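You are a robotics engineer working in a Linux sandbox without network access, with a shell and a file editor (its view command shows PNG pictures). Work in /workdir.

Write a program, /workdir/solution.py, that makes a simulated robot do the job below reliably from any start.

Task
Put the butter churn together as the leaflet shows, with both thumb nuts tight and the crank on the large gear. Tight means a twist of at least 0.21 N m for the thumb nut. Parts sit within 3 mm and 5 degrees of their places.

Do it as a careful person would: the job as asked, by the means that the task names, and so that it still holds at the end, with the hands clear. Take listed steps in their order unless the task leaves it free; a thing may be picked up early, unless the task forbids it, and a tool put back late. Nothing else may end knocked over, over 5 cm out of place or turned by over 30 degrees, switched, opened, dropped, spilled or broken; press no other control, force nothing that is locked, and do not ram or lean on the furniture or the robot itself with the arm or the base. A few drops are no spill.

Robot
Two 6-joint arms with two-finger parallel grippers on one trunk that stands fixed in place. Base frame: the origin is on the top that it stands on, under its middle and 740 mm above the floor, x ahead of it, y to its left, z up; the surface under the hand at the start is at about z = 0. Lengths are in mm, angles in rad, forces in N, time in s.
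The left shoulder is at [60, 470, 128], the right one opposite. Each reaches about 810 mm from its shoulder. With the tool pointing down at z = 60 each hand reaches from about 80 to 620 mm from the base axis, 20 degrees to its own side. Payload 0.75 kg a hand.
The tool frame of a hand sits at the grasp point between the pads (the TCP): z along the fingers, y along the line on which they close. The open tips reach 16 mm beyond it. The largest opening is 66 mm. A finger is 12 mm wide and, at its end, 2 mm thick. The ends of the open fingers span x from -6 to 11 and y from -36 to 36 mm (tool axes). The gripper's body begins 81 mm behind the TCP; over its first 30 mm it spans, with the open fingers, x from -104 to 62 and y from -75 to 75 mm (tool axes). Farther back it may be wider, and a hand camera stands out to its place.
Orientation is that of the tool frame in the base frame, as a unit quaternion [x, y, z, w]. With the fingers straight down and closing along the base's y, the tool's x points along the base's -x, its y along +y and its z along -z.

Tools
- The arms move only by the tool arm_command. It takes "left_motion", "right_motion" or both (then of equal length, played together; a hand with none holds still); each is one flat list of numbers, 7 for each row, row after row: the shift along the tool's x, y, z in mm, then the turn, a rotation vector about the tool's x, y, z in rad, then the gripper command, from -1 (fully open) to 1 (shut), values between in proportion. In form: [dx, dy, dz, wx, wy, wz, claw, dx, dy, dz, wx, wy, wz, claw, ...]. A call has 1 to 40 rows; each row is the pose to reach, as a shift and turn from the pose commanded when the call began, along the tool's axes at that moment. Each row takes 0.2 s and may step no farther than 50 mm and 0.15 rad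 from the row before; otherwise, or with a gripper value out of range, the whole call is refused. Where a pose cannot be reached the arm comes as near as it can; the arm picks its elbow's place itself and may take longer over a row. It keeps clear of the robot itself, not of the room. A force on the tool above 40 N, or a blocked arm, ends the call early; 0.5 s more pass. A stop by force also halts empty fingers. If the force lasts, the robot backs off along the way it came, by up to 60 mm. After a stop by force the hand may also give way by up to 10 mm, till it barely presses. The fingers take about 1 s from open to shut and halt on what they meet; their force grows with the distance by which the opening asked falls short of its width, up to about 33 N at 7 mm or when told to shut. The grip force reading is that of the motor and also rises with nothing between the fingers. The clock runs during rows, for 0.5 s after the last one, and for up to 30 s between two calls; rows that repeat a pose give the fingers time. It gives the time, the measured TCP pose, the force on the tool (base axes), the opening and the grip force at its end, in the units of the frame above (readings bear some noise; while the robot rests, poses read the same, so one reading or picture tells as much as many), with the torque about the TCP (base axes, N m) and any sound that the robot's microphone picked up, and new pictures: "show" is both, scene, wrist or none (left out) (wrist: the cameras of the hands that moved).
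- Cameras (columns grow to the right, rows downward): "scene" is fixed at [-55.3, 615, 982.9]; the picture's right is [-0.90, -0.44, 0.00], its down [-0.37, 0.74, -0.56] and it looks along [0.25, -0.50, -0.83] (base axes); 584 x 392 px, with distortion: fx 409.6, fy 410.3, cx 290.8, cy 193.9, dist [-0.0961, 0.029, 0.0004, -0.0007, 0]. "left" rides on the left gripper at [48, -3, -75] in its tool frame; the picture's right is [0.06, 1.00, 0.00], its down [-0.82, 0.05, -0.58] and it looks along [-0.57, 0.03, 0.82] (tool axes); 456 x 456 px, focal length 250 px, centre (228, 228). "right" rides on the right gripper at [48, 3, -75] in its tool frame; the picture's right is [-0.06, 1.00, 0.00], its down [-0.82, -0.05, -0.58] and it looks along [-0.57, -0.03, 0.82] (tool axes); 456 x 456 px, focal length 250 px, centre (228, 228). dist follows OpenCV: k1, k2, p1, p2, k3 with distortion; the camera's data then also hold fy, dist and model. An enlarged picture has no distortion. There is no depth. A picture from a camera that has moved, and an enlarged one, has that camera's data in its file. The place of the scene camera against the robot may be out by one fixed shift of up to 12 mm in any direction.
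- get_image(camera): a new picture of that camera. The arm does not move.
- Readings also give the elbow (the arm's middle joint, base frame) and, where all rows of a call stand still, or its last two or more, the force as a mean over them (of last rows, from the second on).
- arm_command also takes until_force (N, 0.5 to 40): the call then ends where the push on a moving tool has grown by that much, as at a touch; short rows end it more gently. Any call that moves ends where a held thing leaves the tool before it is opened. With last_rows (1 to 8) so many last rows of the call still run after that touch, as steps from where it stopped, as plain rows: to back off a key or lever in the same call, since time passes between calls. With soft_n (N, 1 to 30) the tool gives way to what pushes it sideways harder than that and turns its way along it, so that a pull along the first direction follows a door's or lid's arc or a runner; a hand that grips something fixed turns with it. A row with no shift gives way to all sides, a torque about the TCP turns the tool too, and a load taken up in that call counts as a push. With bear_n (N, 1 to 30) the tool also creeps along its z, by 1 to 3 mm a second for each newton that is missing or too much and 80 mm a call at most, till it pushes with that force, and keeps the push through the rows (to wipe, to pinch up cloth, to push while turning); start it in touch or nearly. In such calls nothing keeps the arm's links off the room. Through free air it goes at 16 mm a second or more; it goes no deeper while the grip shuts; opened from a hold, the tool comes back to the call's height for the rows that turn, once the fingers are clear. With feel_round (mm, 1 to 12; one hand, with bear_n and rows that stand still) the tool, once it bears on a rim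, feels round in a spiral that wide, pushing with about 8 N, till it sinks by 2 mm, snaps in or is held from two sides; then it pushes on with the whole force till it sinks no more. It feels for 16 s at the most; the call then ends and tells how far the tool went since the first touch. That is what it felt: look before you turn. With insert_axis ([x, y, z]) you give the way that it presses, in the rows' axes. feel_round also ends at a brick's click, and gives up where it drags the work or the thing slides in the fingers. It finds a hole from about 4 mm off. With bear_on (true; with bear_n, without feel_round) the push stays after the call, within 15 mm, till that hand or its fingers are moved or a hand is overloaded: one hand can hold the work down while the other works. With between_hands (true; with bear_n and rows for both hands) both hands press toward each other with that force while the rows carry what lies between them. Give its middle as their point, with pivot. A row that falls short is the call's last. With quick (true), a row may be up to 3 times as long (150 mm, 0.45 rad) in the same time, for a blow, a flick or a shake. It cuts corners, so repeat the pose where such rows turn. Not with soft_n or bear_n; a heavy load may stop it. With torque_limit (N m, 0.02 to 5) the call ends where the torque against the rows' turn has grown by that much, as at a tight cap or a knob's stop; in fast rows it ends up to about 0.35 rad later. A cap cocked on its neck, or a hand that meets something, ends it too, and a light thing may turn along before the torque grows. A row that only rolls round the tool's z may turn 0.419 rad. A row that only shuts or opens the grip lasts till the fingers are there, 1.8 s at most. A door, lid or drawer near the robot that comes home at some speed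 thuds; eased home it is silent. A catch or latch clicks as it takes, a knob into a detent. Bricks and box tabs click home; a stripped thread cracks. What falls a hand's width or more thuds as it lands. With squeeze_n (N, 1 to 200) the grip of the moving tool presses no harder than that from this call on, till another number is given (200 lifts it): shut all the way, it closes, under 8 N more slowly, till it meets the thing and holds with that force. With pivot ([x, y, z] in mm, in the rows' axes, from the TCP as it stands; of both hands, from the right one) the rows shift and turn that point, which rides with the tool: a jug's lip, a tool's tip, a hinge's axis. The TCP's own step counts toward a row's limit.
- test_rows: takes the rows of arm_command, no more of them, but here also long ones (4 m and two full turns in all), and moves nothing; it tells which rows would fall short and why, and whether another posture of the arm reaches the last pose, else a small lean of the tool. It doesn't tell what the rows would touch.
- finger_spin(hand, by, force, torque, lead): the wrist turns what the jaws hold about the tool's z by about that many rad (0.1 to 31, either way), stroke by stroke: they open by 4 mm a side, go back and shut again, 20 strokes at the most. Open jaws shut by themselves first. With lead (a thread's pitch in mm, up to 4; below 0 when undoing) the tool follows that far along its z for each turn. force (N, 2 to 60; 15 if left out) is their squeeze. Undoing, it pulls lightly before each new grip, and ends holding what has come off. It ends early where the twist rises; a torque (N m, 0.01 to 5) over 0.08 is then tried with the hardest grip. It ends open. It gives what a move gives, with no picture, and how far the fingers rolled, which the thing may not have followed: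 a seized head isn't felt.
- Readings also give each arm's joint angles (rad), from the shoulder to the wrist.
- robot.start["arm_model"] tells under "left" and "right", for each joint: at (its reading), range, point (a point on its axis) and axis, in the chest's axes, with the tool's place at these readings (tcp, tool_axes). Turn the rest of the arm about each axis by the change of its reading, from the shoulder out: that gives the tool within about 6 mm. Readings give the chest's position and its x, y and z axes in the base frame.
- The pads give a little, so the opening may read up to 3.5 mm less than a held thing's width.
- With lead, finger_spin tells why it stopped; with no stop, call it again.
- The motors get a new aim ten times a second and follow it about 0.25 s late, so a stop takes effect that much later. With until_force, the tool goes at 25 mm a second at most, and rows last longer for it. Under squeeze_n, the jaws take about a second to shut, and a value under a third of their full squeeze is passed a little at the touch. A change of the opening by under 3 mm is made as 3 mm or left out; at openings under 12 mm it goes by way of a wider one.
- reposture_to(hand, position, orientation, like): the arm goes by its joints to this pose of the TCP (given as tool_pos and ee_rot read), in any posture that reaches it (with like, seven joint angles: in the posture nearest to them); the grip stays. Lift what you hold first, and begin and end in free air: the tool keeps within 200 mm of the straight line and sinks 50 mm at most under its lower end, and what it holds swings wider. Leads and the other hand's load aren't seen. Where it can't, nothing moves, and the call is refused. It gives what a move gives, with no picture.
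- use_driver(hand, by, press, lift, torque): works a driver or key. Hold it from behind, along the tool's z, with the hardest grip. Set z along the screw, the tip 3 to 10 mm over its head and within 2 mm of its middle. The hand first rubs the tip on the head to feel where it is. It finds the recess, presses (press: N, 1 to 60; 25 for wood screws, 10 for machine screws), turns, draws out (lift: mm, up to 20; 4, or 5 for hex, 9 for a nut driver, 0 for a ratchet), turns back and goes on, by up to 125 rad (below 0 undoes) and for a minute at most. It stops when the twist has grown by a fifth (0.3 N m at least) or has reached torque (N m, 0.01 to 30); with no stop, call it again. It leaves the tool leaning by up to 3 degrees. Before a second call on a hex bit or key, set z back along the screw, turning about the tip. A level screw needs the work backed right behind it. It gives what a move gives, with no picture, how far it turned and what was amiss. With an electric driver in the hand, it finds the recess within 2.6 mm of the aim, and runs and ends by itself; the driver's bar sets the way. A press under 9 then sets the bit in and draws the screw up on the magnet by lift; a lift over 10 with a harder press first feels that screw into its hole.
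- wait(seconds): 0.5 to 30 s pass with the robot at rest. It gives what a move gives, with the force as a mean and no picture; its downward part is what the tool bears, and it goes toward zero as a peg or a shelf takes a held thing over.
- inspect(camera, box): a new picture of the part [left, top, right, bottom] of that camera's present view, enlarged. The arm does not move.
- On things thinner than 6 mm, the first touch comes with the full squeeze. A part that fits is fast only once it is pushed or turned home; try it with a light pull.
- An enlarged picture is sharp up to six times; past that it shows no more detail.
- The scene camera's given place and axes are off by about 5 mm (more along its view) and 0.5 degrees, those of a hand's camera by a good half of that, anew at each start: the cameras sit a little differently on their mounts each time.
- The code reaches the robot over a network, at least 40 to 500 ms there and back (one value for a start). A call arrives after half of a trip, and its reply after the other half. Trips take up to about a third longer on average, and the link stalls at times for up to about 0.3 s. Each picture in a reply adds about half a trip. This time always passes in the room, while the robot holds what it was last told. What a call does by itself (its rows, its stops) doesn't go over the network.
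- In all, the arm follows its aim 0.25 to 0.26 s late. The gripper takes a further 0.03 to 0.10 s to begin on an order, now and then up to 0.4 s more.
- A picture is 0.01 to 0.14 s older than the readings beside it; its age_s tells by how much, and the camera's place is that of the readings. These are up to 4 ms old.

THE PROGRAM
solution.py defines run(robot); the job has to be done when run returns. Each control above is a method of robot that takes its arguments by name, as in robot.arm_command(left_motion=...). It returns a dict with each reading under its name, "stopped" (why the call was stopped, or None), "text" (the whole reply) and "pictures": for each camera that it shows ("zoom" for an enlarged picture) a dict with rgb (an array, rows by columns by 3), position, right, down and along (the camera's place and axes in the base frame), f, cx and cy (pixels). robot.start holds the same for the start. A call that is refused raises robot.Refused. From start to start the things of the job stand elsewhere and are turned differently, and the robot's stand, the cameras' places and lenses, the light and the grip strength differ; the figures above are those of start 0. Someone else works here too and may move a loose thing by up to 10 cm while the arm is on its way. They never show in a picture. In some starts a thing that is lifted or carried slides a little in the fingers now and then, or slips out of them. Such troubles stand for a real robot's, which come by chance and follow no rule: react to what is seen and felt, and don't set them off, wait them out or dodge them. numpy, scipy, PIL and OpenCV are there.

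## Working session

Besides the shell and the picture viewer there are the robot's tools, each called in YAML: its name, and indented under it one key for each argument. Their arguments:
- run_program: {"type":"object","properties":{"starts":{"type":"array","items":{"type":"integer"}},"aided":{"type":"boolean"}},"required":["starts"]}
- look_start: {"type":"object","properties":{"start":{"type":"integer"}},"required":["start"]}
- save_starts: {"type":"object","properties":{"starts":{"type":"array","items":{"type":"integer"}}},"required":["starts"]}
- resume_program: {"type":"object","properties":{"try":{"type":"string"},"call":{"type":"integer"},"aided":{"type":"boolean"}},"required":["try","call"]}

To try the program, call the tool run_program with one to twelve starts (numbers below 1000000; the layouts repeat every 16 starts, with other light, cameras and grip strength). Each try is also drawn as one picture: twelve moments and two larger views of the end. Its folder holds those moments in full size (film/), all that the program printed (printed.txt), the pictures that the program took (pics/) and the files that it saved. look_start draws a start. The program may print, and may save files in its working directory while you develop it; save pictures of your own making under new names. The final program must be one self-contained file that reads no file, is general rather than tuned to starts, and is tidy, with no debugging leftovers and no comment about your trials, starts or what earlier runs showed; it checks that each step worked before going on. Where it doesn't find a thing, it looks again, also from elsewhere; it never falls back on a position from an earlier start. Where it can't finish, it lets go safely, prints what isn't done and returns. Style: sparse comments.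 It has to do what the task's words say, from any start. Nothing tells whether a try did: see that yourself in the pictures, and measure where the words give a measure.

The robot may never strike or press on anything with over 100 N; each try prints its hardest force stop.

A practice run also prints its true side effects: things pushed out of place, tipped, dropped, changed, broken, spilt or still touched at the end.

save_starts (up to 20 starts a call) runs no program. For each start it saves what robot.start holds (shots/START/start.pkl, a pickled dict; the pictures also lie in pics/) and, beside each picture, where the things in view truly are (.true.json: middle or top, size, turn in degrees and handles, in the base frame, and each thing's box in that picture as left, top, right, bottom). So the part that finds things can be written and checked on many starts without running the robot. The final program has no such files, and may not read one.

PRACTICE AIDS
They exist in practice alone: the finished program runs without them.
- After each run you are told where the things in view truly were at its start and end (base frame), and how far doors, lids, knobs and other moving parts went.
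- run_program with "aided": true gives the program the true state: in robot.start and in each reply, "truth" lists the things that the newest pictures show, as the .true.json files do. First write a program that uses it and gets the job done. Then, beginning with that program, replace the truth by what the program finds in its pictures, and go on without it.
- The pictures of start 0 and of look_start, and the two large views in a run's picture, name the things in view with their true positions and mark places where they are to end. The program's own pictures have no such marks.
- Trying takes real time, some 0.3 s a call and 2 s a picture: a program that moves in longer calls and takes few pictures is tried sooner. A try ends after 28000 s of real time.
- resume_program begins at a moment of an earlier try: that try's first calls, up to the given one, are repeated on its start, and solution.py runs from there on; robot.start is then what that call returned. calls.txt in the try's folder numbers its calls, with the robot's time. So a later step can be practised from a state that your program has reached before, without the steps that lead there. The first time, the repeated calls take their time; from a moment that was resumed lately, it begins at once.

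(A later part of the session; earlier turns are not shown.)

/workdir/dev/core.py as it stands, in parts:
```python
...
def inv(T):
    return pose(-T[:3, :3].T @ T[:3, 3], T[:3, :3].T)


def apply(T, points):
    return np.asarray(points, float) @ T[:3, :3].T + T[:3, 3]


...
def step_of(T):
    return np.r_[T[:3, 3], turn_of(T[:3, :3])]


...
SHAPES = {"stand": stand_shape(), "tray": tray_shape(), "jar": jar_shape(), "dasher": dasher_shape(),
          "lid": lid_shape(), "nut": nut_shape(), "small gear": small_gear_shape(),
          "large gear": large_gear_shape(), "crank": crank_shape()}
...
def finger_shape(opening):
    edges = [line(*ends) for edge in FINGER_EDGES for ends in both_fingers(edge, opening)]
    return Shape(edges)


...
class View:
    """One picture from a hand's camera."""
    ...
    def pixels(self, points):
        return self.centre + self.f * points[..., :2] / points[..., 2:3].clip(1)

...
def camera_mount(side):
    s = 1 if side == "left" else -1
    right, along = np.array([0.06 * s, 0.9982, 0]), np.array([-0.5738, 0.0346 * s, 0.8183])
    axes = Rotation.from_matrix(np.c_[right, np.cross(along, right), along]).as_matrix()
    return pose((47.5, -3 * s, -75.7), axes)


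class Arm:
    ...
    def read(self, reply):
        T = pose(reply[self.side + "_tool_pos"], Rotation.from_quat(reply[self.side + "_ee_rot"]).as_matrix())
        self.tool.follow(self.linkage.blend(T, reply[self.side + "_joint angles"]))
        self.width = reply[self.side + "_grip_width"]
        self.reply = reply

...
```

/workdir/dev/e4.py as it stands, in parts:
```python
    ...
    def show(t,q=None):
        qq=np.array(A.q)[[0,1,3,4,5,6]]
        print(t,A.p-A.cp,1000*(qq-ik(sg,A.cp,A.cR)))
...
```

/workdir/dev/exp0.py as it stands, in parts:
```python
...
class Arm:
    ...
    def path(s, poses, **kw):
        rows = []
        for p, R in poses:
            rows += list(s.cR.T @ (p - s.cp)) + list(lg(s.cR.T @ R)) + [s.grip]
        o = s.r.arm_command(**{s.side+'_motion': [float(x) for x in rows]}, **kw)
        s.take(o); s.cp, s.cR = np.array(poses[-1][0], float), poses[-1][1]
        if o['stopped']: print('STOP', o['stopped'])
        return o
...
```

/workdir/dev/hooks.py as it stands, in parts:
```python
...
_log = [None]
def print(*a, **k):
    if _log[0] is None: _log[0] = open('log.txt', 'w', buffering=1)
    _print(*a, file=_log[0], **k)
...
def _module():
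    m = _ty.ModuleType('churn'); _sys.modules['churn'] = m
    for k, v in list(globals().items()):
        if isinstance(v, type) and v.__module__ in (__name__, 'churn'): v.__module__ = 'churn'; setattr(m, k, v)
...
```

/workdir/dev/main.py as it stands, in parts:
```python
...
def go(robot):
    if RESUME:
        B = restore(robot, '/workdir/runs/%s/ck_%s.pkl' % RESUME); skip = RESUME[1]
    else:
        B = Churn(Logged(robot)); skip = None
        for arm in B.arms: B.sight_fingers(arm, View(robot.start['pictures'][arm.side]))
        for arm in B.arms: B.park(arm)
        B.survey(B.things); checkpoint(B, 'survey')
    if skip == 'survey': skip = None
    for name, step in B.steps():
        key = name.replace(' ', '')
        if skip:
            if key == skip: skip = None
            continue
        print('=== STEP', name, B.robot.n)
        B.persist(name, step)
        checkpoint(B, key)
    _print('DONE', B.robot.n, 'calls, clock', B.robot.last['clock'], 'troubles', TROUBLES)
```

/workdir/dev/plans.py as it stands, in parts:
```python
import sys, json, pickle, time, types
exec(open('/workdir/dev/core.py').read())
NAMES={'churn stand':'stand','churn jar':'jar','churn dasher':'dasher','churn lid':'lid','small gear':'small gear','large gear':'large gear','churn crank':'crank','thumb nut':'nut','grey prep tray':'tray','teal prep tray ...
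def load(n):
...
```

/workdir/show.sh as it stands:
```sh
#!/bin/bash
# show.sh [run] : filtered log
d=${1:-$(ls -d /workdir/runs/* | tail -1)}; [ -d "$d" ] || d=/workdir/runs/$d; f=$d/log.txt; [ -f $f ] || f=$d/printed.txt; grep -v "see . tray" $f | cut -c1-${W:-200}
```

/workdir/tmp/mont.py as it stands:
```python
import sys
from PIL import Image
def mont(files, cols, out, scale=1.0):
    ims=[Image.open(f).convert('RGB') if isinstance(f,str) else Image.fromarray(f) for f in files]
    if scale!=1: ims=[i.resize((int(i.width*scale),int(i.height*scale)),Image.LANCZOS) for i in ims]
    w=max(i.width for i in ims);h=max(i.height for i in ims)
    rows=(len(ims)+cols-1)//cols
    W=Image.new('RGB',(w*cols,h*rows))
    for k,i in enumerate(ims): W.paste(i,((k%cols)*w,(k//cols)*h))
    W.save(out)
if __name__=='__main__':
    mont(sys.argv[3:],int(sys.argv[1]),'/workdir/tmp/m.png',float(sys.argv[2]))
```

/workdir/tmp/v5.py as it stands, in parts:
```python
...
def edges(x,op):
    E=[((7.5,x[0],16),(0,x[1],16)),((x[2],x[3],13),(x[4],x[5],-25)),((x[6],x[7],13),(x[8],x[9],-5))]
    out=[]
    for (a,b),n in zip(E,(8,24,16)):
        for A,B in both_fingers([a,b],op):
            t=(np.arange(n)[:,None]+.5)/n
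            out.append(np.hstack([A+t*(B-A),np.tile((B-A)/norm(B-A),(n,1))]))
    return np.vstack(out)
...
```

```bash
cd /workdir; cat > ev.sh <<'EOF'
#!/bin/bash
# ev.sh run from to : events without vision lines
W=190 /workdir/show.sh $1 | awk -v a=${2:-0} -v b=${3:-99999} '{n=0; for(i=1;i<=5;i++) if ($i ~ /^[0-9]+$/) {n=$i; break}; if (n) last=n; if (last>=a && last<=b) print}' | grep -v "${X:- see \| try \| twin \|FOUND\|CHECKP\|>> \|^   nut \|^   twist}" | cut -c1-${C:-140}
EOF
chmod +x ev.sh; grep -n "TROUBLE\|STEP" runs/024_start1/log.txt | tr '\n' ';'; echo; ./ev.sh 024_start2 430 640 | grep -v dip; echo; ./ev.sh 024_start3 440 640 | grep -v dip
```

```text
68:=== STEP jar 56;93:=== STEP dasher 89;136:=== STEP lid 136;176:=== STEP prepare 176;178:=== STEP reach 0 176;180:=== STEP nut 0 176;243:=== STEP screw 0 242;325:=== STEP reach 1 334;327:=== STEP nut 1 334;361:=== STEP screw 1 371;429:=== STEP loosen 479;431:=== STEP small gear 479;473:=== STEP large gear 524;519:=== STEP crank 564;522:  ## TROUBLE the left arm has no clear way;526:  ## TROUBLE the left arm has no clear way;618:=== STEP park 642;
  [tighten] 439 peak 0.37 w 25.0
=== STEP loosen 442
=== STEP small gear 442
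  [plan] 442 left small gear cost inf
  [plan] 442 right small gear cost 4.6 lean 12 yaw 60
  ## TROUBLE the fingers missed the small gear
small gear: the fingers missed the small gear
  [plan] 458 left small gear cost inf
  [plan] 458 right small gear cost 4.8 lean 12 yaw 105
  ## TROUBLE the fingers missed the small gear
small gear: the fingers missed the small gear
  [plan] 472 left small gear cost inf
  [plan] 472 right small gear cost 5.1 lean 12 yaw -17
  ## TROUBLE the fingers missed the small gear
small gear: the fingers missed the small gear
  [plan] 486 left small gear cost inf
  [plan] 486 right small gear cost 4.8 lean 12 yaw 59
  ## TROUBLE the fingers missed the small gear
small gear: the fingers missed the small gear
  [plan] 500 left small gear cost inf
  [plan] 500 right small gear cost 4.9 lean 12 yaw 105
  ## TROUBLE the fingers missed the small gear
small gear: the fingers missed the small gear
  [plan] 516 left small gear cost inf
  [plan] 516 right small gear cost 4.9 lean 12 yaw 60
  ## TROUBLE the fingers missed the small gear
small gear: the fingers missed the small gear
  [plan] 536 left small gear cost inf
  [plan] 536 right small gear cost 4.9 lean 12 yaw 60
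  [seize] 549 w 19.2 gf 28.6 off [-0.8   0.16 -0.44 -0.13 -0.23 -0.23]
  [gauge] 551 w 19.2 in hand (-3.2 2.6 27.6 | -10.8 8.3 yaw -43.2)
  [gauge] 555 w 19.2 in hand (-3.2 2.9 27.9 | -10.2 8.5 yaw -43.9)
  [approach] 562 (0.0 0.2 22.3 | -0.1 0.3 yaw -180.0) want yaw 180
  [lower] 569 (-0.2 0.2 0.9 | -0.7 0.7 yaw 179.8)
  [sits] 573 small gear True (-0.2 0.7 0.3 | -0.4 0.1 yaw -178.8)
=== STEP large gear 573
  [plan] 573 left large gear cost inf
  [plan] 573 right large gear cost 3.4 lean 12 yaw 94
  ## TROUBLE the large gear is not where it was
large gear: the large gear is not where it was
  [plan] 584 left large gear cost inf
  [plan] 584 right large gear cost 3.5 lean 12 yaw 49
  [seize] 597 w 19.0 gf 28.9 off [-0.16 -0.11  0.   -0.03 -0.05  0.03]
  [gauge] 599 w 19.0 in hand (-0.2 -1.0 27.7 | -2.6 -11.4 yaw 75.0)
  [gauge] 603 w 19.0 in hand (-0.3 -1.0 27.5 | -2.6 -11.5 yaw 75.1)
  [approach] 608 (-0.7 0.1 20.5 | -1.0 -0.2 yaw 120.9) want yaw 121
  [lower] 616 (-0.8 -0.0 0.8 | 1.6 0.6 yaw 121.3)
  [sits] 620 large gear True (-0.4 0.0 1.0 | 0.6 0.7 yaw 121.1)
=== STEP crank 620
  [plan] 620 left crank cost 11.1 lean 36 yaw -81
  [plan] 620 right crank cost 4.3 lean 12 yaw 84
  [seize] 631 w 21.1 gf 29.3 off [-0.28  0.25  0.18 -0.27  0.08  0.  ]
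  [gauge] 633 w 21.1 in hand (-12.7 0.0 19.8 | -11.8 -0.4 yaw 0.2)
  !! STOP 634 stopped in row 9 (right hand): the held thing left the tool; the commanded pose is now the measured one
  ## TROUBLE the right arm was stopped: stopped in row 9 (right hand): the held thing left the tool; the commanded pose is now the measured 
crank: the right arm was stopped: stopped in row 9 (right hand): the held thing left the tool; the commanded pose is now the measured one

  [tighten] 453 peak 0.26 w 26.1
  [tighten] 464 peak 0.28 w 26.7
  [tighten] 474 peak 0.35 w 27.1
=== STEP loosen 477
=== STEP small gear 477
  [plan] 477 left small gear cost inf
  [plan] 477 right small gear cost 6.8 lean 24 yaw -13
  ## TROUBLE the small gear is not where it was
small gear: the small gear is not where it was
  [plan] 490 left small gear cost inf
  [plan] 490 right small gear cost 7.3 lean 24 yaw 120
  [seize] 506 w 19.1 gf 32.6 off [ 0.24 -0.93  0.09 -0.14  0.12  0.11]
  [gauge] 508 w 19.1 in hand (6.1 -6.2 26.3 | 16.3 -17.0 yaw -45.0)
  [gauge] 512 w 19.1 in hand (6.0 -6.1 26.3 | 15.7 -16.8 yaw -44.9)
  [approach] 520 (0.4 0.3 22.8 | -0.1 -0.3 yaw -89.9) want yaw 270
  [lower] 526 (-0.2 0.9 -0.2 | 0.4 0.1 yaw -89.7)
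  [sits] 530 small gear True (-0.5 0.9 -1.4 | 0.9 -0.4 yaw -89.5)
=== STEP large gear 530
  [plan] 530 left large gear cost inf
  [plan] 530 right large gear cost 5.9 lean 24 yaw 135
  [seize] 545 w 19.1 gf 33.1 off [ 0.26  0.88  0.21 -0.04  0.09  0.26]
  [gauge] 547 w 19.1 in hand (-4.0 -3.5 28.9 | -18.1 -17.2 yaw 45.1)
  !! STOP 549 stopped in row 7 (right hand): the held thing left the tool; the commanded pose is now the measured one
  ## TROUBLE the right arm was stopped: stopped in row 7 (right hand): the held thing left the tool; the commanded pose is now the measured 
large gear: the right arm was stopped: stopped in row 7 (right hand): the held thing left the tool; the commanded pose is now the measured o
  [plan] 560 left large gear cost 10.6 lean 36 yaw -42
  [plan] 560 right large gear cost 6.0 lean 24 yaw 138
  ## TROUBLE the large gear is not where it was
large gear: the large gear is not where it was
  [plan] 571 left large gear cost 10.7 lean 36 yaw -43
  [plan] 571 right large gear cost 6.0 lean 24 yaw -13
  ## TROUBLE the large gear is not where it was
large gear: the large gear is not where it was
  [plan] 582 left large gear cost 11.0 lean 36 yaw -50
  [plan] 582 right large gear cost 6.3 lean 24 yaw -5
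  ## TROUBLE the large gear is not where it was
large gear: the large gear is not where it was
  [plan] 593 left large gear cost 12.0 lean 36 yaw -42
  [plan] 593 right large gear cost 6.2 lean 24 yaw -42
  ## TROUBLE the large gear is not where it was
large gear: the large gear is not where it was
  [plan] 612 left large gear cost 11.1 lean 36 yaw -42
  [plan] 612 right large gear cost 6.0 lean 24 yaw 138
  ## TROUBLE the large gear is not where it was
large gear: the large gear is not where it was
  [plan] 624 left large gear cost 11.1 lean 36 yaw -43
  [plan] 624 right large gear cost 6.1 lean 24 yaw 107
  ## TROUBLE the large gear is not where it was
large gear: the large gear is not where it was
  ## TROUBLE large gear
Traceback (most recent call last):
  File "solution.py", line 1900, in run
    go(robot)
    ~~^^^^^^^
  File "solution.py", line 1918, in go
    B.persist(name, step)
    ~~~~~~~~~^^^^^^^^^^^^
  File "solution.py", line 1606, in persist
    raise Trouble(name)
churn.Trouble: large gear
```

```bash
cd /workdir && sed -n '450,459p' runs/024_start2/calls.txt | cut -c1-220; ./show.sh 024_start2 | awk '$1>=442 && $1<=549' | grep "see r small" | cut -c1-110 | head -30; cd runs/024_start2; ls ov04[4-7]* ov05[4-5]* | tr '\n' ' '
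```

```text
450 719.8 s arm_command
451 720.8 s arm_command
452 720.9 s inspect
453 722.8 s arm_command
454 723.7 s arm_command
455 725.1 s arm_command
456 725.9 s arm_command
457 727.5 s arm_command
458 729.6 s arm_command
459 731.2 s arm_command
    448 see r small gear f250 n203 q0.86 m0.76 [-3.81 -7.25 -0.77] [-0.07  0.04 -0.35]
    449 see r small gear f1280 n328 q0.89 m0.69 [ 0.37 -0.36 -0.54] [-0.32 -0.8  -0.32]
    452 see r small gear f1106 n313 q0.85 m0.73 [-0.15 -0.34 -0.35] [-0.07 -0.39  0.16]
    462 see r small gear f250 n201 q0.77 m0.71 [ 0.85 -0.49 -1.63] [  0.45   0.53 -31.31]
    463 see r small gear f1252 n328 q0.93 m0.69 [ 0.73  0.51 -0.95] [ 0.83 -1.22 -0.05]
    465 see r small gear f1095 n321 q0.88 m0.70 [ 0.28 -0.31  0.11] [-0.17 -0.36 -0.  ]
    476 see r small gear f250 n207 q0.94 m0.67 [-2.62 -1.41 -1.18] [-0.86  1.23 14.86]
    477 see r small gear f1280 n326 q0.92 m0.68 [ 0.1 -0.3  0.2] [-1.46 -0.13  0.36]
    479 see r small gear f1085 n320 q0.88 m0.67 [ 0.27 -0.35  0.54] [-0.39 -0.43 -0.09]
    490 see r small gear f250 n207 q0.80 m0.80 [ 1.09  3.2  -1.78] [ 1.15  0.54 16.22]
    491 see r small gear f1252 n327 q0.88 m0.70 [0.1  0.09 0.49] [-0.35 -1.44  0.09]
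    493 see r small gear f1075 n319 q0.86 m0.70 [0.27 0.02 0.53] [ 0.16 -0.68  0.11]
    504 see r small gear f250 n197 q0.76 m0.78 [ 2.48 -0.01 -1.39] [  0.7    0.62 -14.9 ]
    505 see r small gear f1280 n326 q0.91 m0.71 [ 0.33  0.16 -0.32] [ 0.45 -1.06 -0.06]
    507 see r small gear f1085 n321 q0.90 m0.69 [ 0.33 -0.26  0.33] [-0.2  -0.27 -0.1 ]
    520 see r small gear f250 n201 q0.82 m0.79 [ 0.08 -1.49 -1.85] [-0.12  1.44 15.61]
    521 see r small gear f1252 n320 q0.87 m0.71 [ 0.31 -0.31  0.27] [-0.82 -1.12 -0.31]
    525 see r small gear f1085 n319 q0.88 m0.70 [-0.35  0.17  1.  ] [ 0.06 -0.37  0.25]
    540 see r small gear f250 n211 q0.79 m0.83 [-0.28 -1.18 -1.27] [  0.39   0.82 -15.56]
    541 see r small gear f1238 n330 q0.90 m0.72 [ 0.   -0.08  0.79] [-0.37 -0.76 -0.07]
    545 see r small gear f1095 n320 q0.86 m0.71 [-0.51 -0.29  0.58] [-0.41 -0.17 -0.14]
ov0448.jpg ov0449.jpg ov0452.jpg ov0462.jpg ov0463.jpg ov0465.jpg ov0476.jpg ov0477.jpg ov0479.jpg ov0540.jpg ov0541.jpg ov0545.jpg ov0551.jpg ov0555.jpg ov0556.jpg ov0557.jpg 
```

```bash
cd /workdir/runs/024_start2; python3 ../../tmp/mont.py 3 0.55 ov0448.jpg ov0452.jpg ov0465.jpg ov0551.jpg ../024_start3/ov0547.jpg $(ls ../024_start3/ov056[5-9].jpg | head -1); cd /workdir;  ./show.sh 024_start3 | awk '$1>=549 && $1<=600' | grep "large" | cut -c1-120 | head -30
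```

```text
      556 try large gear f1325 n455 q0.57 c0.21 (281.6 -181.4 3.5 | 0.3 -0.6 yaw 77.2)
      556 try large gear f1325 n457 q0.57 c0.21 (281.6 -181.5 3.6 | 0.3 -0.5 yaw 77.2)
      556 twin large gear q0.58 c0.21 (281.4 -181.2 4.9 | 0.7 -0.9 yaw 77.6)
      560 try large gear f1252 n464 q0.55 c0.13 (281.6 -181.3 9.4 | 0.2 -0.2 yaw 45.0)
      560 try large gear f1252 n468 q0.59 c0.17 (281.6 -181.3 8.5 | -0.0 0.4 yaw 12.3)
      560 twin large gear q0.60 c0.19 (281.6 -181.4 10.6 | 0.6 -0.3 yaw 77.8)
  560 FOUND large gear (281.4 -180.8 4.6 | 0.3 -0.1 yaw 77.7)
    564 see r large gear f250 n450 q0.49 m0.15 [ 0.41 -0.15 -0.46] [ 0.18 -0.27 -0.49]
    565 see r large gear f682 n530 q0.40 m0.13 [ 0.59  0.27 -0.88] [-0.5  -0.53 -0.09]
      571 try large gear f1356 n436 q0.58 c0.19 (281.7 -181.3 6.8 | 0.2 -0.9 yaw 61.0)
      571 try large gear f1356 n438 q0.57 c0.12 (281.1 -181.5 4.8 | 0.6 0.5 yaw 12.7)
      571 twin large gear q0.64 c0.27 (281.7 -181.3 8.0 | 0.6 -1.1 yaw 77.3)
  571 FOUND large gear (281.6 -181.4 3.8 | 0.5 -0.4 yaw 77.3)
    575 see r large gear f250 n456 q0.46 m0.14 [ 0.6  -0.51  4.25] [-0.03 -1.02 -0.04]
    576 see r large gear f695 n539 q0.35 m0.12 [ 0.65 -0.24  4.55] [-0.05 -0.73  0.11]
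      582 try large gear f1373 n467 q0.64 c0.25 (281.4 -181.3 7.5 | 0.4 -0.6 yaw 176.0)
      582 try large gear f1373 n471 q0.59 c0.13 (281.4 -181.3 9.1 | -0.1 -0.6 yaw 143.8)
      582 twin large gear q0.64 c0.27 (281.3 -181.5 11.3 | 1.6 -1.3 yaw -19.7)
  582 FOUND large gear (280.9 -180.8 4.9 | 1.0 -0.7 yaw -19.8)
    586 see r large gear f250 n453 q0.47 m0.19 [0.96 0.46 3.74] [ 0.29 -0.07 -0.25]
    587 see r large gear f699 n536 q0.41 m0.16 [1.04 0.61 4.01] [ 0.37 -0.24 -0.08]
      593 try large gear f1340 n468 q0.63 c0.24 (281.4 -181.3 7.2 | 0.2 -0.8 yaw -85.8)
      593 try large gear f1340 n472 q0.59 c0.17 (281.3 -181.3 8.7 | 0.4 -0.5 yaw 12.9)
      593 twin large gear q0.62 c0.27 (281.6 -181.6 10.0 | 0.6 -0.8 yaw 77.8)
  593 FOUND large gear (281.1 -181.0 4.4 | 0.4 -0.3 yaw 77.8)
    597 see r large gear f250 n436 q0.49 m0.12 [-0.08 -1.45 -2.  ] [-0.25 -0.19  0.04]
    598 see r large gear f686 n532 q0.42 m0.17 [-1.35 -2.1   2.61] [ 0.06 -0.45  0.17]
```

View /workdir/tmp/m.png

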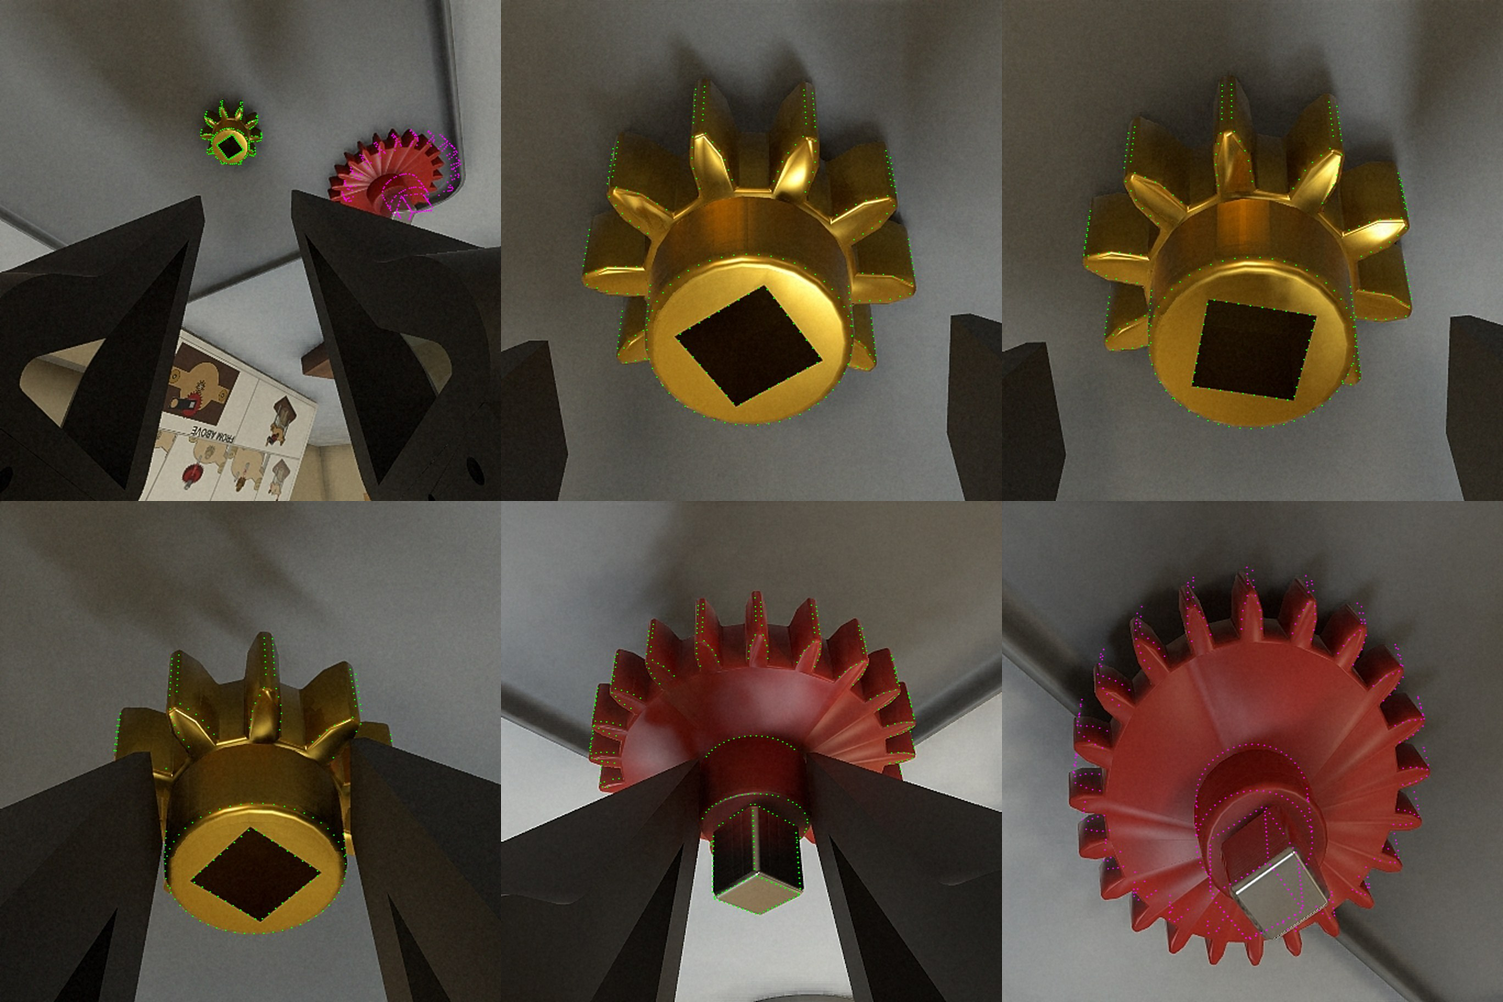

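```bash
cd /workdir && cat > dev/offl.py <<'EOF'
import sys, glob, json, pickle, types
src = open('/workdir/dev/core.py').read() + open('/workdir/dev/hooks.py').read().replace("def print(*a, **k):", "def _unused(*a, **k):")
exec(src)
def picture(path):
    d = json.load(open(path[:-4] + '.json')); d['rgb'] = cv2.imread(path)[..., ::-1].copy(); return d
def pics(run):
    out = {}
    for p in sorted(glob.glob('/workdir/runs/%s/pics/*.png' % run)):
        if 'scene' not in p:
            out[int(cv2.imread(p).sum())] = p
    return out
def ck(run, name):
    _module(); B, n = pickle.load(open('/workdir/runs/%s/ck_%s.pkl' % (run, name), 'rb'))
    for t in B.things: t.shape = SHAPES[t.kind]
    return B
def draw(view, T, edges, scale=2, col=(0, 255, 0), im=None):
    if im is None: im = cv2.resize(view.rgb, None, fx=scale, fy=scale, interpolation=cv2.INTER_CUBIC)
    for u in view.pixels(apply(T, edges[:, :3])):
        cv2.circle(im, (int((u[0] + .5) * scale * 16 - 8), int((u[1] + .5) * scale * 16 - 8)), 14, col, -1, cv2.LINE_AA, 4)
    return im
def save(ims, cols):
    while len(ims) % cols: ims.append(ims[0] * 0)
    cv2.imwrite('/workdir/tmp/m.png', np.vstack([np.hstack(ims[i:i + cols]) for i in range(0, len(ims), cols)])[..., ::-1])
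EOF
cat > tmp/t1.py <<'EOF'
exec(open('/workdir/dev/offl.py').read())
ims = []
for run, n, w in (('024_start2', 551, 19.2), ('024_start3', 508, 19.1), ('024_start2', 452, 31.6), ('024_start3', 547, 19.1)):
    B = ck(run, 'screw1'); P = pics(run); M = pickle.load(open('/workdir/runs/%s/matches.pkl' % run, 'rb'))
    ms = [m for m in M if m[5] == n]
    if not ms: continue
    m = ms[0]; v = View(picture(P[m[4]])); arm = B.arms[1]
    print(run, step_of(inv(camera_mount('right')) @ arm.camera.local) * (1, 1, 1, 57, 57, 57))
    v.rgb = (255 * (v.rgb / 255) ** .55).astype(np.uint8)
    ims.append(draw(v, inv(arm.camera.local), finger_shape(w).edges))
save(ims, 2)
EOF
python3 tmp/t1.py; X="dip\| try \|twin\|see . [sjdlc][taair][arsda]" ./ev.sh 024_start2 150 270 | grep -v "^   nut" | head -50
```

```text
024_start2 [ 1.26 -1.26  4.34 -0.05 -0.19  0.06]
024_start3 [-2.25 -0.1   2.04  0.18  0.51  0.04]
024_start2 [ 1.26 -1.26  4.34 -0.05 -0.19  0.06]
  [scrub] 158 r 1.0 [ 3.1   0.39 29.36  0.05]
  [scrub] 165 r 1.0 [ 1.1  -0.03 21.18  0.  ]
  [lower] 171 (1.2 -0.3 -0.1 | -0.3 -0.2 yaw 180.0)
  [sits] 175 lid True (0.5 -0.8 -0.4 | -0.0 -0.0 yaw -180.0)
== CHECKPOINT lid call 175
=== STEP prepare 175
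== CHECKPOINT prepare call 175
=== STEP reach 0 175
== CHECKPOINT reach0 call 175
=== STEP nut 0 175
  [plan] 175 left nut cost inf
  [plan] 175 right nut cost 2.8 lean 0 yaw -2
    179 see r nut f250 n102 q1.00 m0.72 [0.25 0.53 0.76] [ 0.08 -0.04 -0.27]
    179 see r small gear f250 n58 q0.81 m0.00 [ 0.46 -0.18  1.66] [ 0.04 -0.07  0.02]
    180 see r nut f1325 n138 q1.00 m0.70 [-0.14  0.08  0.75] [ 0.22 -0.23 -0.09]
    182 see r nut f1128 n138 q1.00 m0.72 [-0.13  0.    0.32] [ 0.18 -0.17 -0.05]
  [seize] 186 w 28.1 gf 29.3 off [-0.27 -0.36 -0.29  0.28  0.21 -0.67]
    188 see r nut f904 n126 q0.99 m0.70 [-2.65  1.03  0.11] [1.25 0.39 8.56]
  [gauge] 188 w 28.1 in hand (2.5 -0.8 20.4 | -0.0 1.1 yaw 8.6)
    192 see r nut f876 n106 q0.53 m0.25 [ 0.98 -0.87 -2.31] [ 1.33 -7.72 -0.44]
    192 see r nut f876 n120 q0.96 m0.65 [-0.17  0.05 -2.22] [10.11  1.82  1.38]
  [gauge] 192 w 26.5 in hand (2.2 2.7 22.2 | -1.5 9.2 yaw 7.5)
    193 see r nut f250 n112 q0.95 m0.68 [ 0.18  0.33 -0.5 ] [ 1.81  0.24 -0.07]
    194 see r nut f278 n116 q0.94 m0.70 [ 0.14  0.3  -0.35] [1.45 0.01 0.12]
    197 see r nut f333 n117 q0.96 m0.64 [ 0.04  0.21 -0.09] [1.05 0.07 0.26]
  [approach] 197 (0.7 -0.3 13.3 | 0.1 -0.4 yaw 29.8) want yaw 30
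    209 see r nut f295 n116 q0.95 m0.66 [-0.03  0.04 -0.2 ] [-0.33 -0.08  0.07]
  [lower] 209 (-0.0 0.0 0.5 | -0.1 0.0 yaw 30.1)
    213 see r nut f385 n133 q0.95 m0.71 [ 0.14 -0.1   0.02] [-0.02 -0.19  0.04]
  [sits] 213 nut True (0.2 0.0 0.6 | -0.2 -0.1 yaw 30.1)
== CHECKPOINT nut0 call 213
=== STEP screw 0 213
    217 see r nut f250 n125 q0.96 m0.70 [ 0.26 -0.09 -0.27] [-0.16 -0.09  0.01]
    218 see r nut f343 n138 q0.96 m0.72 [ 0.1  -0.   -0.15] [0.   0.02 0.09]
    222 see r nut f278 n138 q0.91 m0.65 [ 0.12 -0.05  0.  ] [0.02 0.14 0.34]
    226 see r nut f282 n138 q0.95 m0.66 [ 0.07 -0.05 -0.01] [ 0.04  0.06 -0.14]
    231 see r nut f279 n138 q0.92 m0.67 [ 0.02 -0.02  0.08] [0.11 0.12 0.02]
    232 see r nut f280 n138 q0.91 m0.67 [ 0.07  0.04 -0.27] [ 0.05  0.1  -0.35]
    237 see r nut f280 n138 q0.92 m0.67 [-0.    0.04  0.11] [ 0.14 -0.03 -0.47]
    241 see r nut f278 n138 q0.92 m0.63 [-0.01 -0.02  0.3 ] [0.18 0.01 0.05]
    246 see r nut f276 n133 q0.93 m0.66 [-0.02  0.   -0.01] [ 0.07 -0.04 -5.04]
    247 see r nut f276 n133 q0.94 m0.65 [-0.03 -0.02  0.06] [ 0.06 -0.03 -0.32]
    252 see r nut f278 n133 q0.95 m0.66 [-0.02 -0.02  0.1 ] [-0.06 -0.06  0.92]
    258 see r nut f270 n133 q0.93 m0.65 [-0.02 -0.03  0.  ] [-0.05 -0.03 -0.01]
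    263 see r nut f275 n112 q0.93 m0.61 [-0.01  0.01  0.13] [-0.04 -0.01  4.22]
    268 see r nut f262 n112 q0.92 m0.64 [-0.01  0.03 -0.05] [-0.09 -0.01  0.27]
```

View /workdir/tmp/m.png

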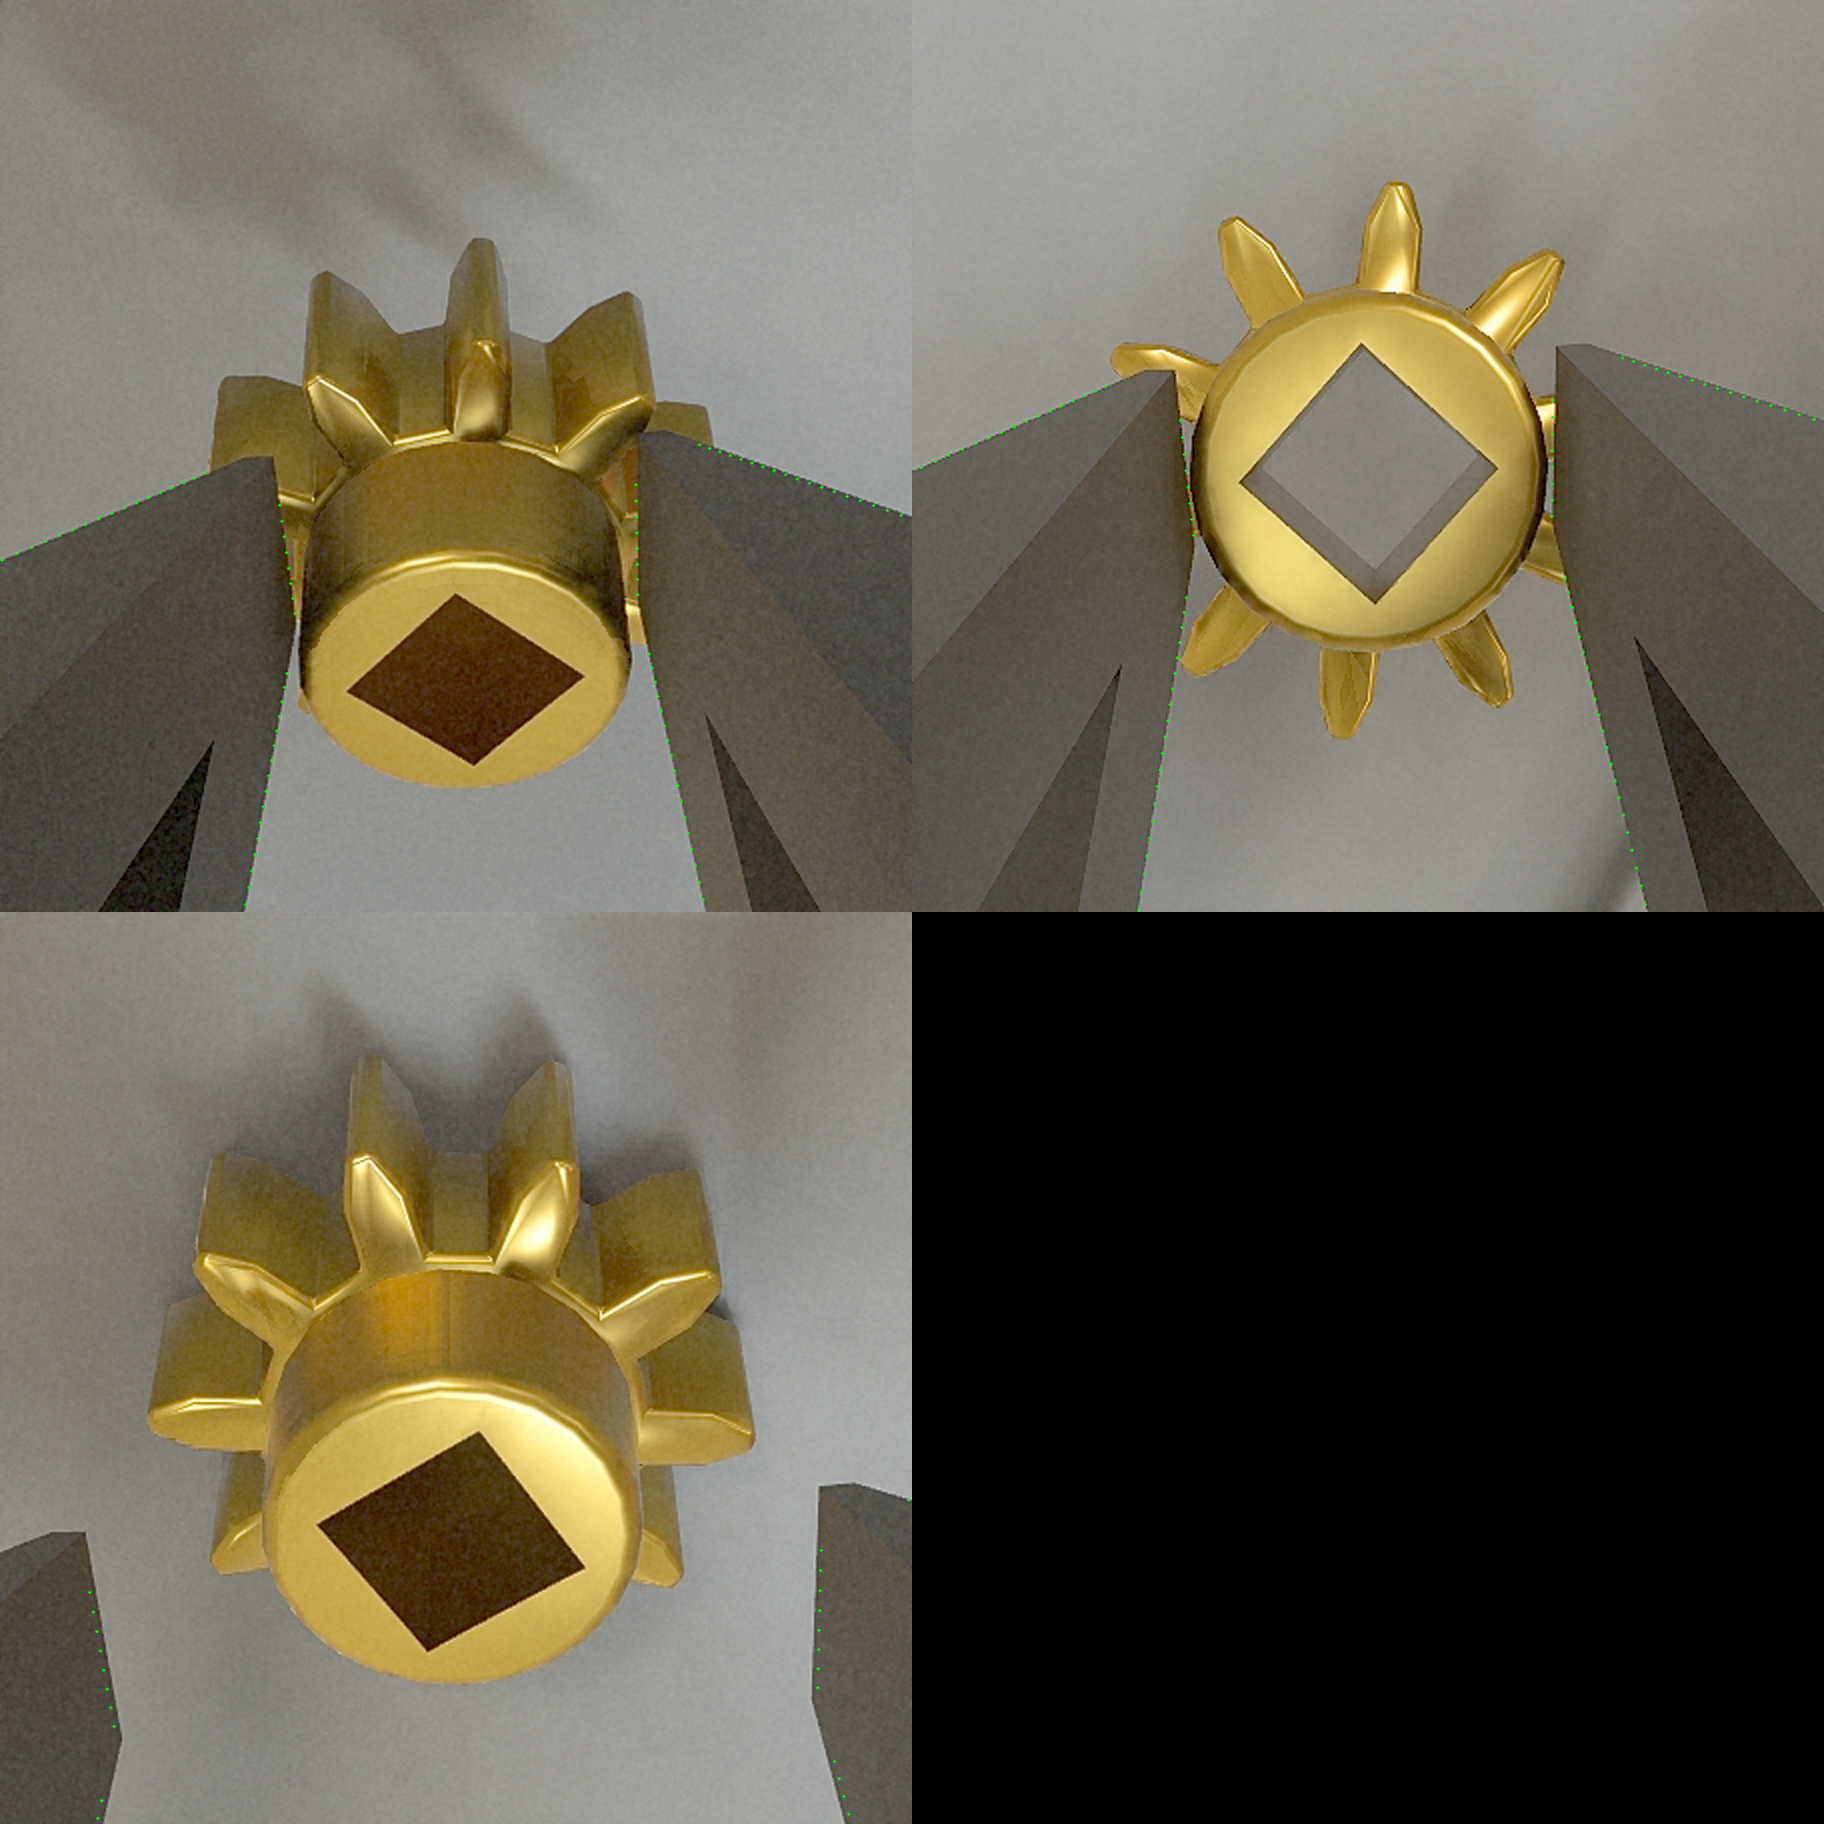

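```bash
cd /workdir && ./ev.sh 024_start1 564 644 | grep -v dip | cut -c1-110;  for r in 1 2 3 4; do echo "--- $r"; ./ev.sh 024_start$r | grep "STEP\|dip to\|scrub\|tighten" | awk '/STEP/{printf "\n%s%s: ", $3,$4; next} /dip/{if ($4+0 < $8+0 || $4+0 < $9+0) printf "d"; next} /scrub/{printf "s"; next} {printf " %s/%s", $4, $6}' | grep -v ": $" | tr '\n' ' '; echo; done; ./ev.sh 024_start2 130 175 | cut -c1-120; X=" see \| try " ./ev.sh 024_start3 380 477 | cut -c1-130 | tail -22
```

```text
  [sits] 564 large gear True (0.2 -0.2 0.7 | -1.2 -0.6 yaw -171.4)
=== STEP crank 564
  [plan] 564 left crank cost 6.4 lean 12 yaw -75
  [plan] 564 right crank cost inf
  ## TROUBLE the left arm has no clear way
crank: the left arm has no clear way
  [plan] 567 left crank cost 6.5 lean 12 yaw -75
  [plan] 567 right crank cost inf
  ## TROUBLE the left arm has no clear way
crank: the left arm has no clear way
  [plan] 570 left crank cost 7.1 lean 24 yaw -120
  [plan] 570 right crank cost inf
  [seize] 582 w 16.4 gf 33.4 off [ 0.37 -0.39 -0.17  0.44  0.06  0.51]
  [gauge] 584 w 16.4 in hand (24.3 -5.1 35.9 | -6.4 -22.4 yaw 74.0)
  [gauge] 587 w 16.4 in hand (24.4 -4.9 35.9 | -6.1 -22.6 yaw 74.3)
  [approach] 597 (0.9 0.2 20.0 | 0.2 -0.1 yaw 90.1) want yaw 90
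  [lower] 602 (-1.2 -0.6 -0.1 | -1.7 1.1 yaw 89.3)
  [sits] 609 crank False (-0.1 -0.6 0.7 | -2.9 3.6 yaw 90.1)
  [plan] 609 left crank cost 3.7 lean 0 yaw -158
  [plan] 609 right crank cost inf
  [seize] 620 w 20.8 gf 32.9 off [ 0.27 -0.56 -0.3   0.18 -0.17  0.1 ]
  [gauge] 622 w 20.8 in hand (-9.0 0.1 18.8 | 0.8 0.3 yaw -0.2)
  [gauge] 626 w 20.8 in hand (-9.0 0.1 18.7 | 0.9 0.3 yaw -0.1)
  [approach] 631 (-0.1 -1.1 17.0 | -0.2 -0.3 yaw -179.8) want yaw 180
  [lower] 638 (-0.1 -0.0 -0.2 | -0.2 0.1 yaw 179.8)
  [sits] 642 crank True (-0.6 0.4 -0.2 | -2.7 0.0 yaw 179.9)
=== STEP park 642
--- 1
 jar56: d lid136: ddd nut0: d screw0:  0.39/25.2 nut1: d screw1:  0.41/25.0 smallgear: dd largegear: dd crank564: dd 
--- 2
 jar45: d lid123: dsds nut0: d screw0:  0.36/25.2 nut1: d screw1:  0.37/25.0 smallgear: d largegear: d crank620: d 
--- 3
 jar45: d lid118: dd nut0: d screw0:  0.34/24.8 nut1: d screw1:  0.20/26.1 0.29/26.7 0.24/26.4 0.26/26.1 0.26/26.1 0.28/26.7 0.35/27.1 smallgear: d 
--- 4
 jar47: ds lid152: dd nut0: d screw0:  0.17/26.4 0.37/25.1 nut1: d screw1:  0.34/25.1 smallgear: d largegear: d crank563: d 
  [seize] 138 w 35.4 gf 29.1 off [ 0.53  0.3  -0.01 -0.    0.17  0.19]
  [gauge] 140 w 35.4 in hand (63.9 -0.0 22.8 | -0.2 -0.0 yaw -180.0)
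  [gauge] 144 w 35.4 in hand (64.8 -0.1 23.0 | 3.8 -0.1 yaw 180.0)
  [approach] 149 (-0.1 0.1 40.5 | 0.1 0.3 yaw -179.9) want yaw 180
    157 dip to 30.3 from [ 1.36 -0.37 43.54  0.05] got [ 2.94  0.82 33.08  0.06]
  [scrub] 158 r 1.0 [ 3.1   0.39 29.36  0.05]
    164 dip to 22.3 from [-0.19 -0.02 28.59  0.03] got [ 1.73 -0.07 24.98 -0.04]
  [scrub] 165 r 1.0 [ 1.1  -0.03 21.18  0.  ]
  [lower] 171 (1.2 -0.3 -0.1 | -0.3 -0.2 yaw 180.0)
  [sits] 175 lid True (0.5 -0.8 -0.4 | -0.0 -0.0 yaw -180.0)
=== STEP prepare 175
=== STEP reach 0 175
=== STEP nut 0 175
  [plan] 175 left nut cost inf
  [plan] 175 right nut cost 2.8 lean 0 yaw -2
   twist 0.2898489716885555
   nut (-85.2 0.0 146.4 | -0.4 -0.1 yaw 1.4) stand (290.2 53.8 -0.0 | -0.0 -0.0 yaw -84.7) tool [-0.19  0.02  0.47] bias [0. 0. 0.
  [tighten] 422 peak 0.24 w 26.4
   twist 0.2399597126434677
   nut (-85.2 0.0 146.5 | -0.4 -0.1 yaw 0.5) stand (290.1 53.6 -0.0 | -0.0 -0.0 yaw -84.8) tool [-0.45  0.01  0.98] bias [0. 0. 0.
  [tighten] 437 peak 0.26 w 26.1
   twist 0.2600023931555343
   nut (-85.2 0.0 146.5 | -0.4 -0.1 yaw -0.7) stand (290.0 53.7 -0.0 | -0.0 -0.0 yaw -84.8) tool [ 0.13 -0.52 -0.4 ] bias [0. 0. 0
  [tighten] 453 peak 0.26 w 26.1
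   twist 0.2608676285432696
   nut (-85.2 0.0 146.5 | -0.5 -0.1 yaw -1.9) stand (290.6 53.9 -0.0 | -0.0 -0.0 yaw -84.7) tool [ 0.07 -0.3  -0.36] bias [0. 0. 0
  [tighten] 464 peak 0.28 w 26.7
   twist 0.27914778167727017
   nut (-85.2 0.0 146.6 | -0.5 -0.2 yaw -3.0) stand (290.2 53.7 -0.0 | -0.0 -0.0 yaw -84.8) tool [-0.15  0.41  0.63] bias [0. 0. 0
  [tighten] 474 peak 0.35 w 27.1
   twist 0.3498712807972529
== CHECKPOINT screw1 call 477
=== STEP loosen 477
== CHECKPOINT loosen call 477
=== STEP small gear 477
  [plan] 477 left small gear cost inf
  [plan] 477 right small gear cost 6.8 lean 24 yaw -13
```

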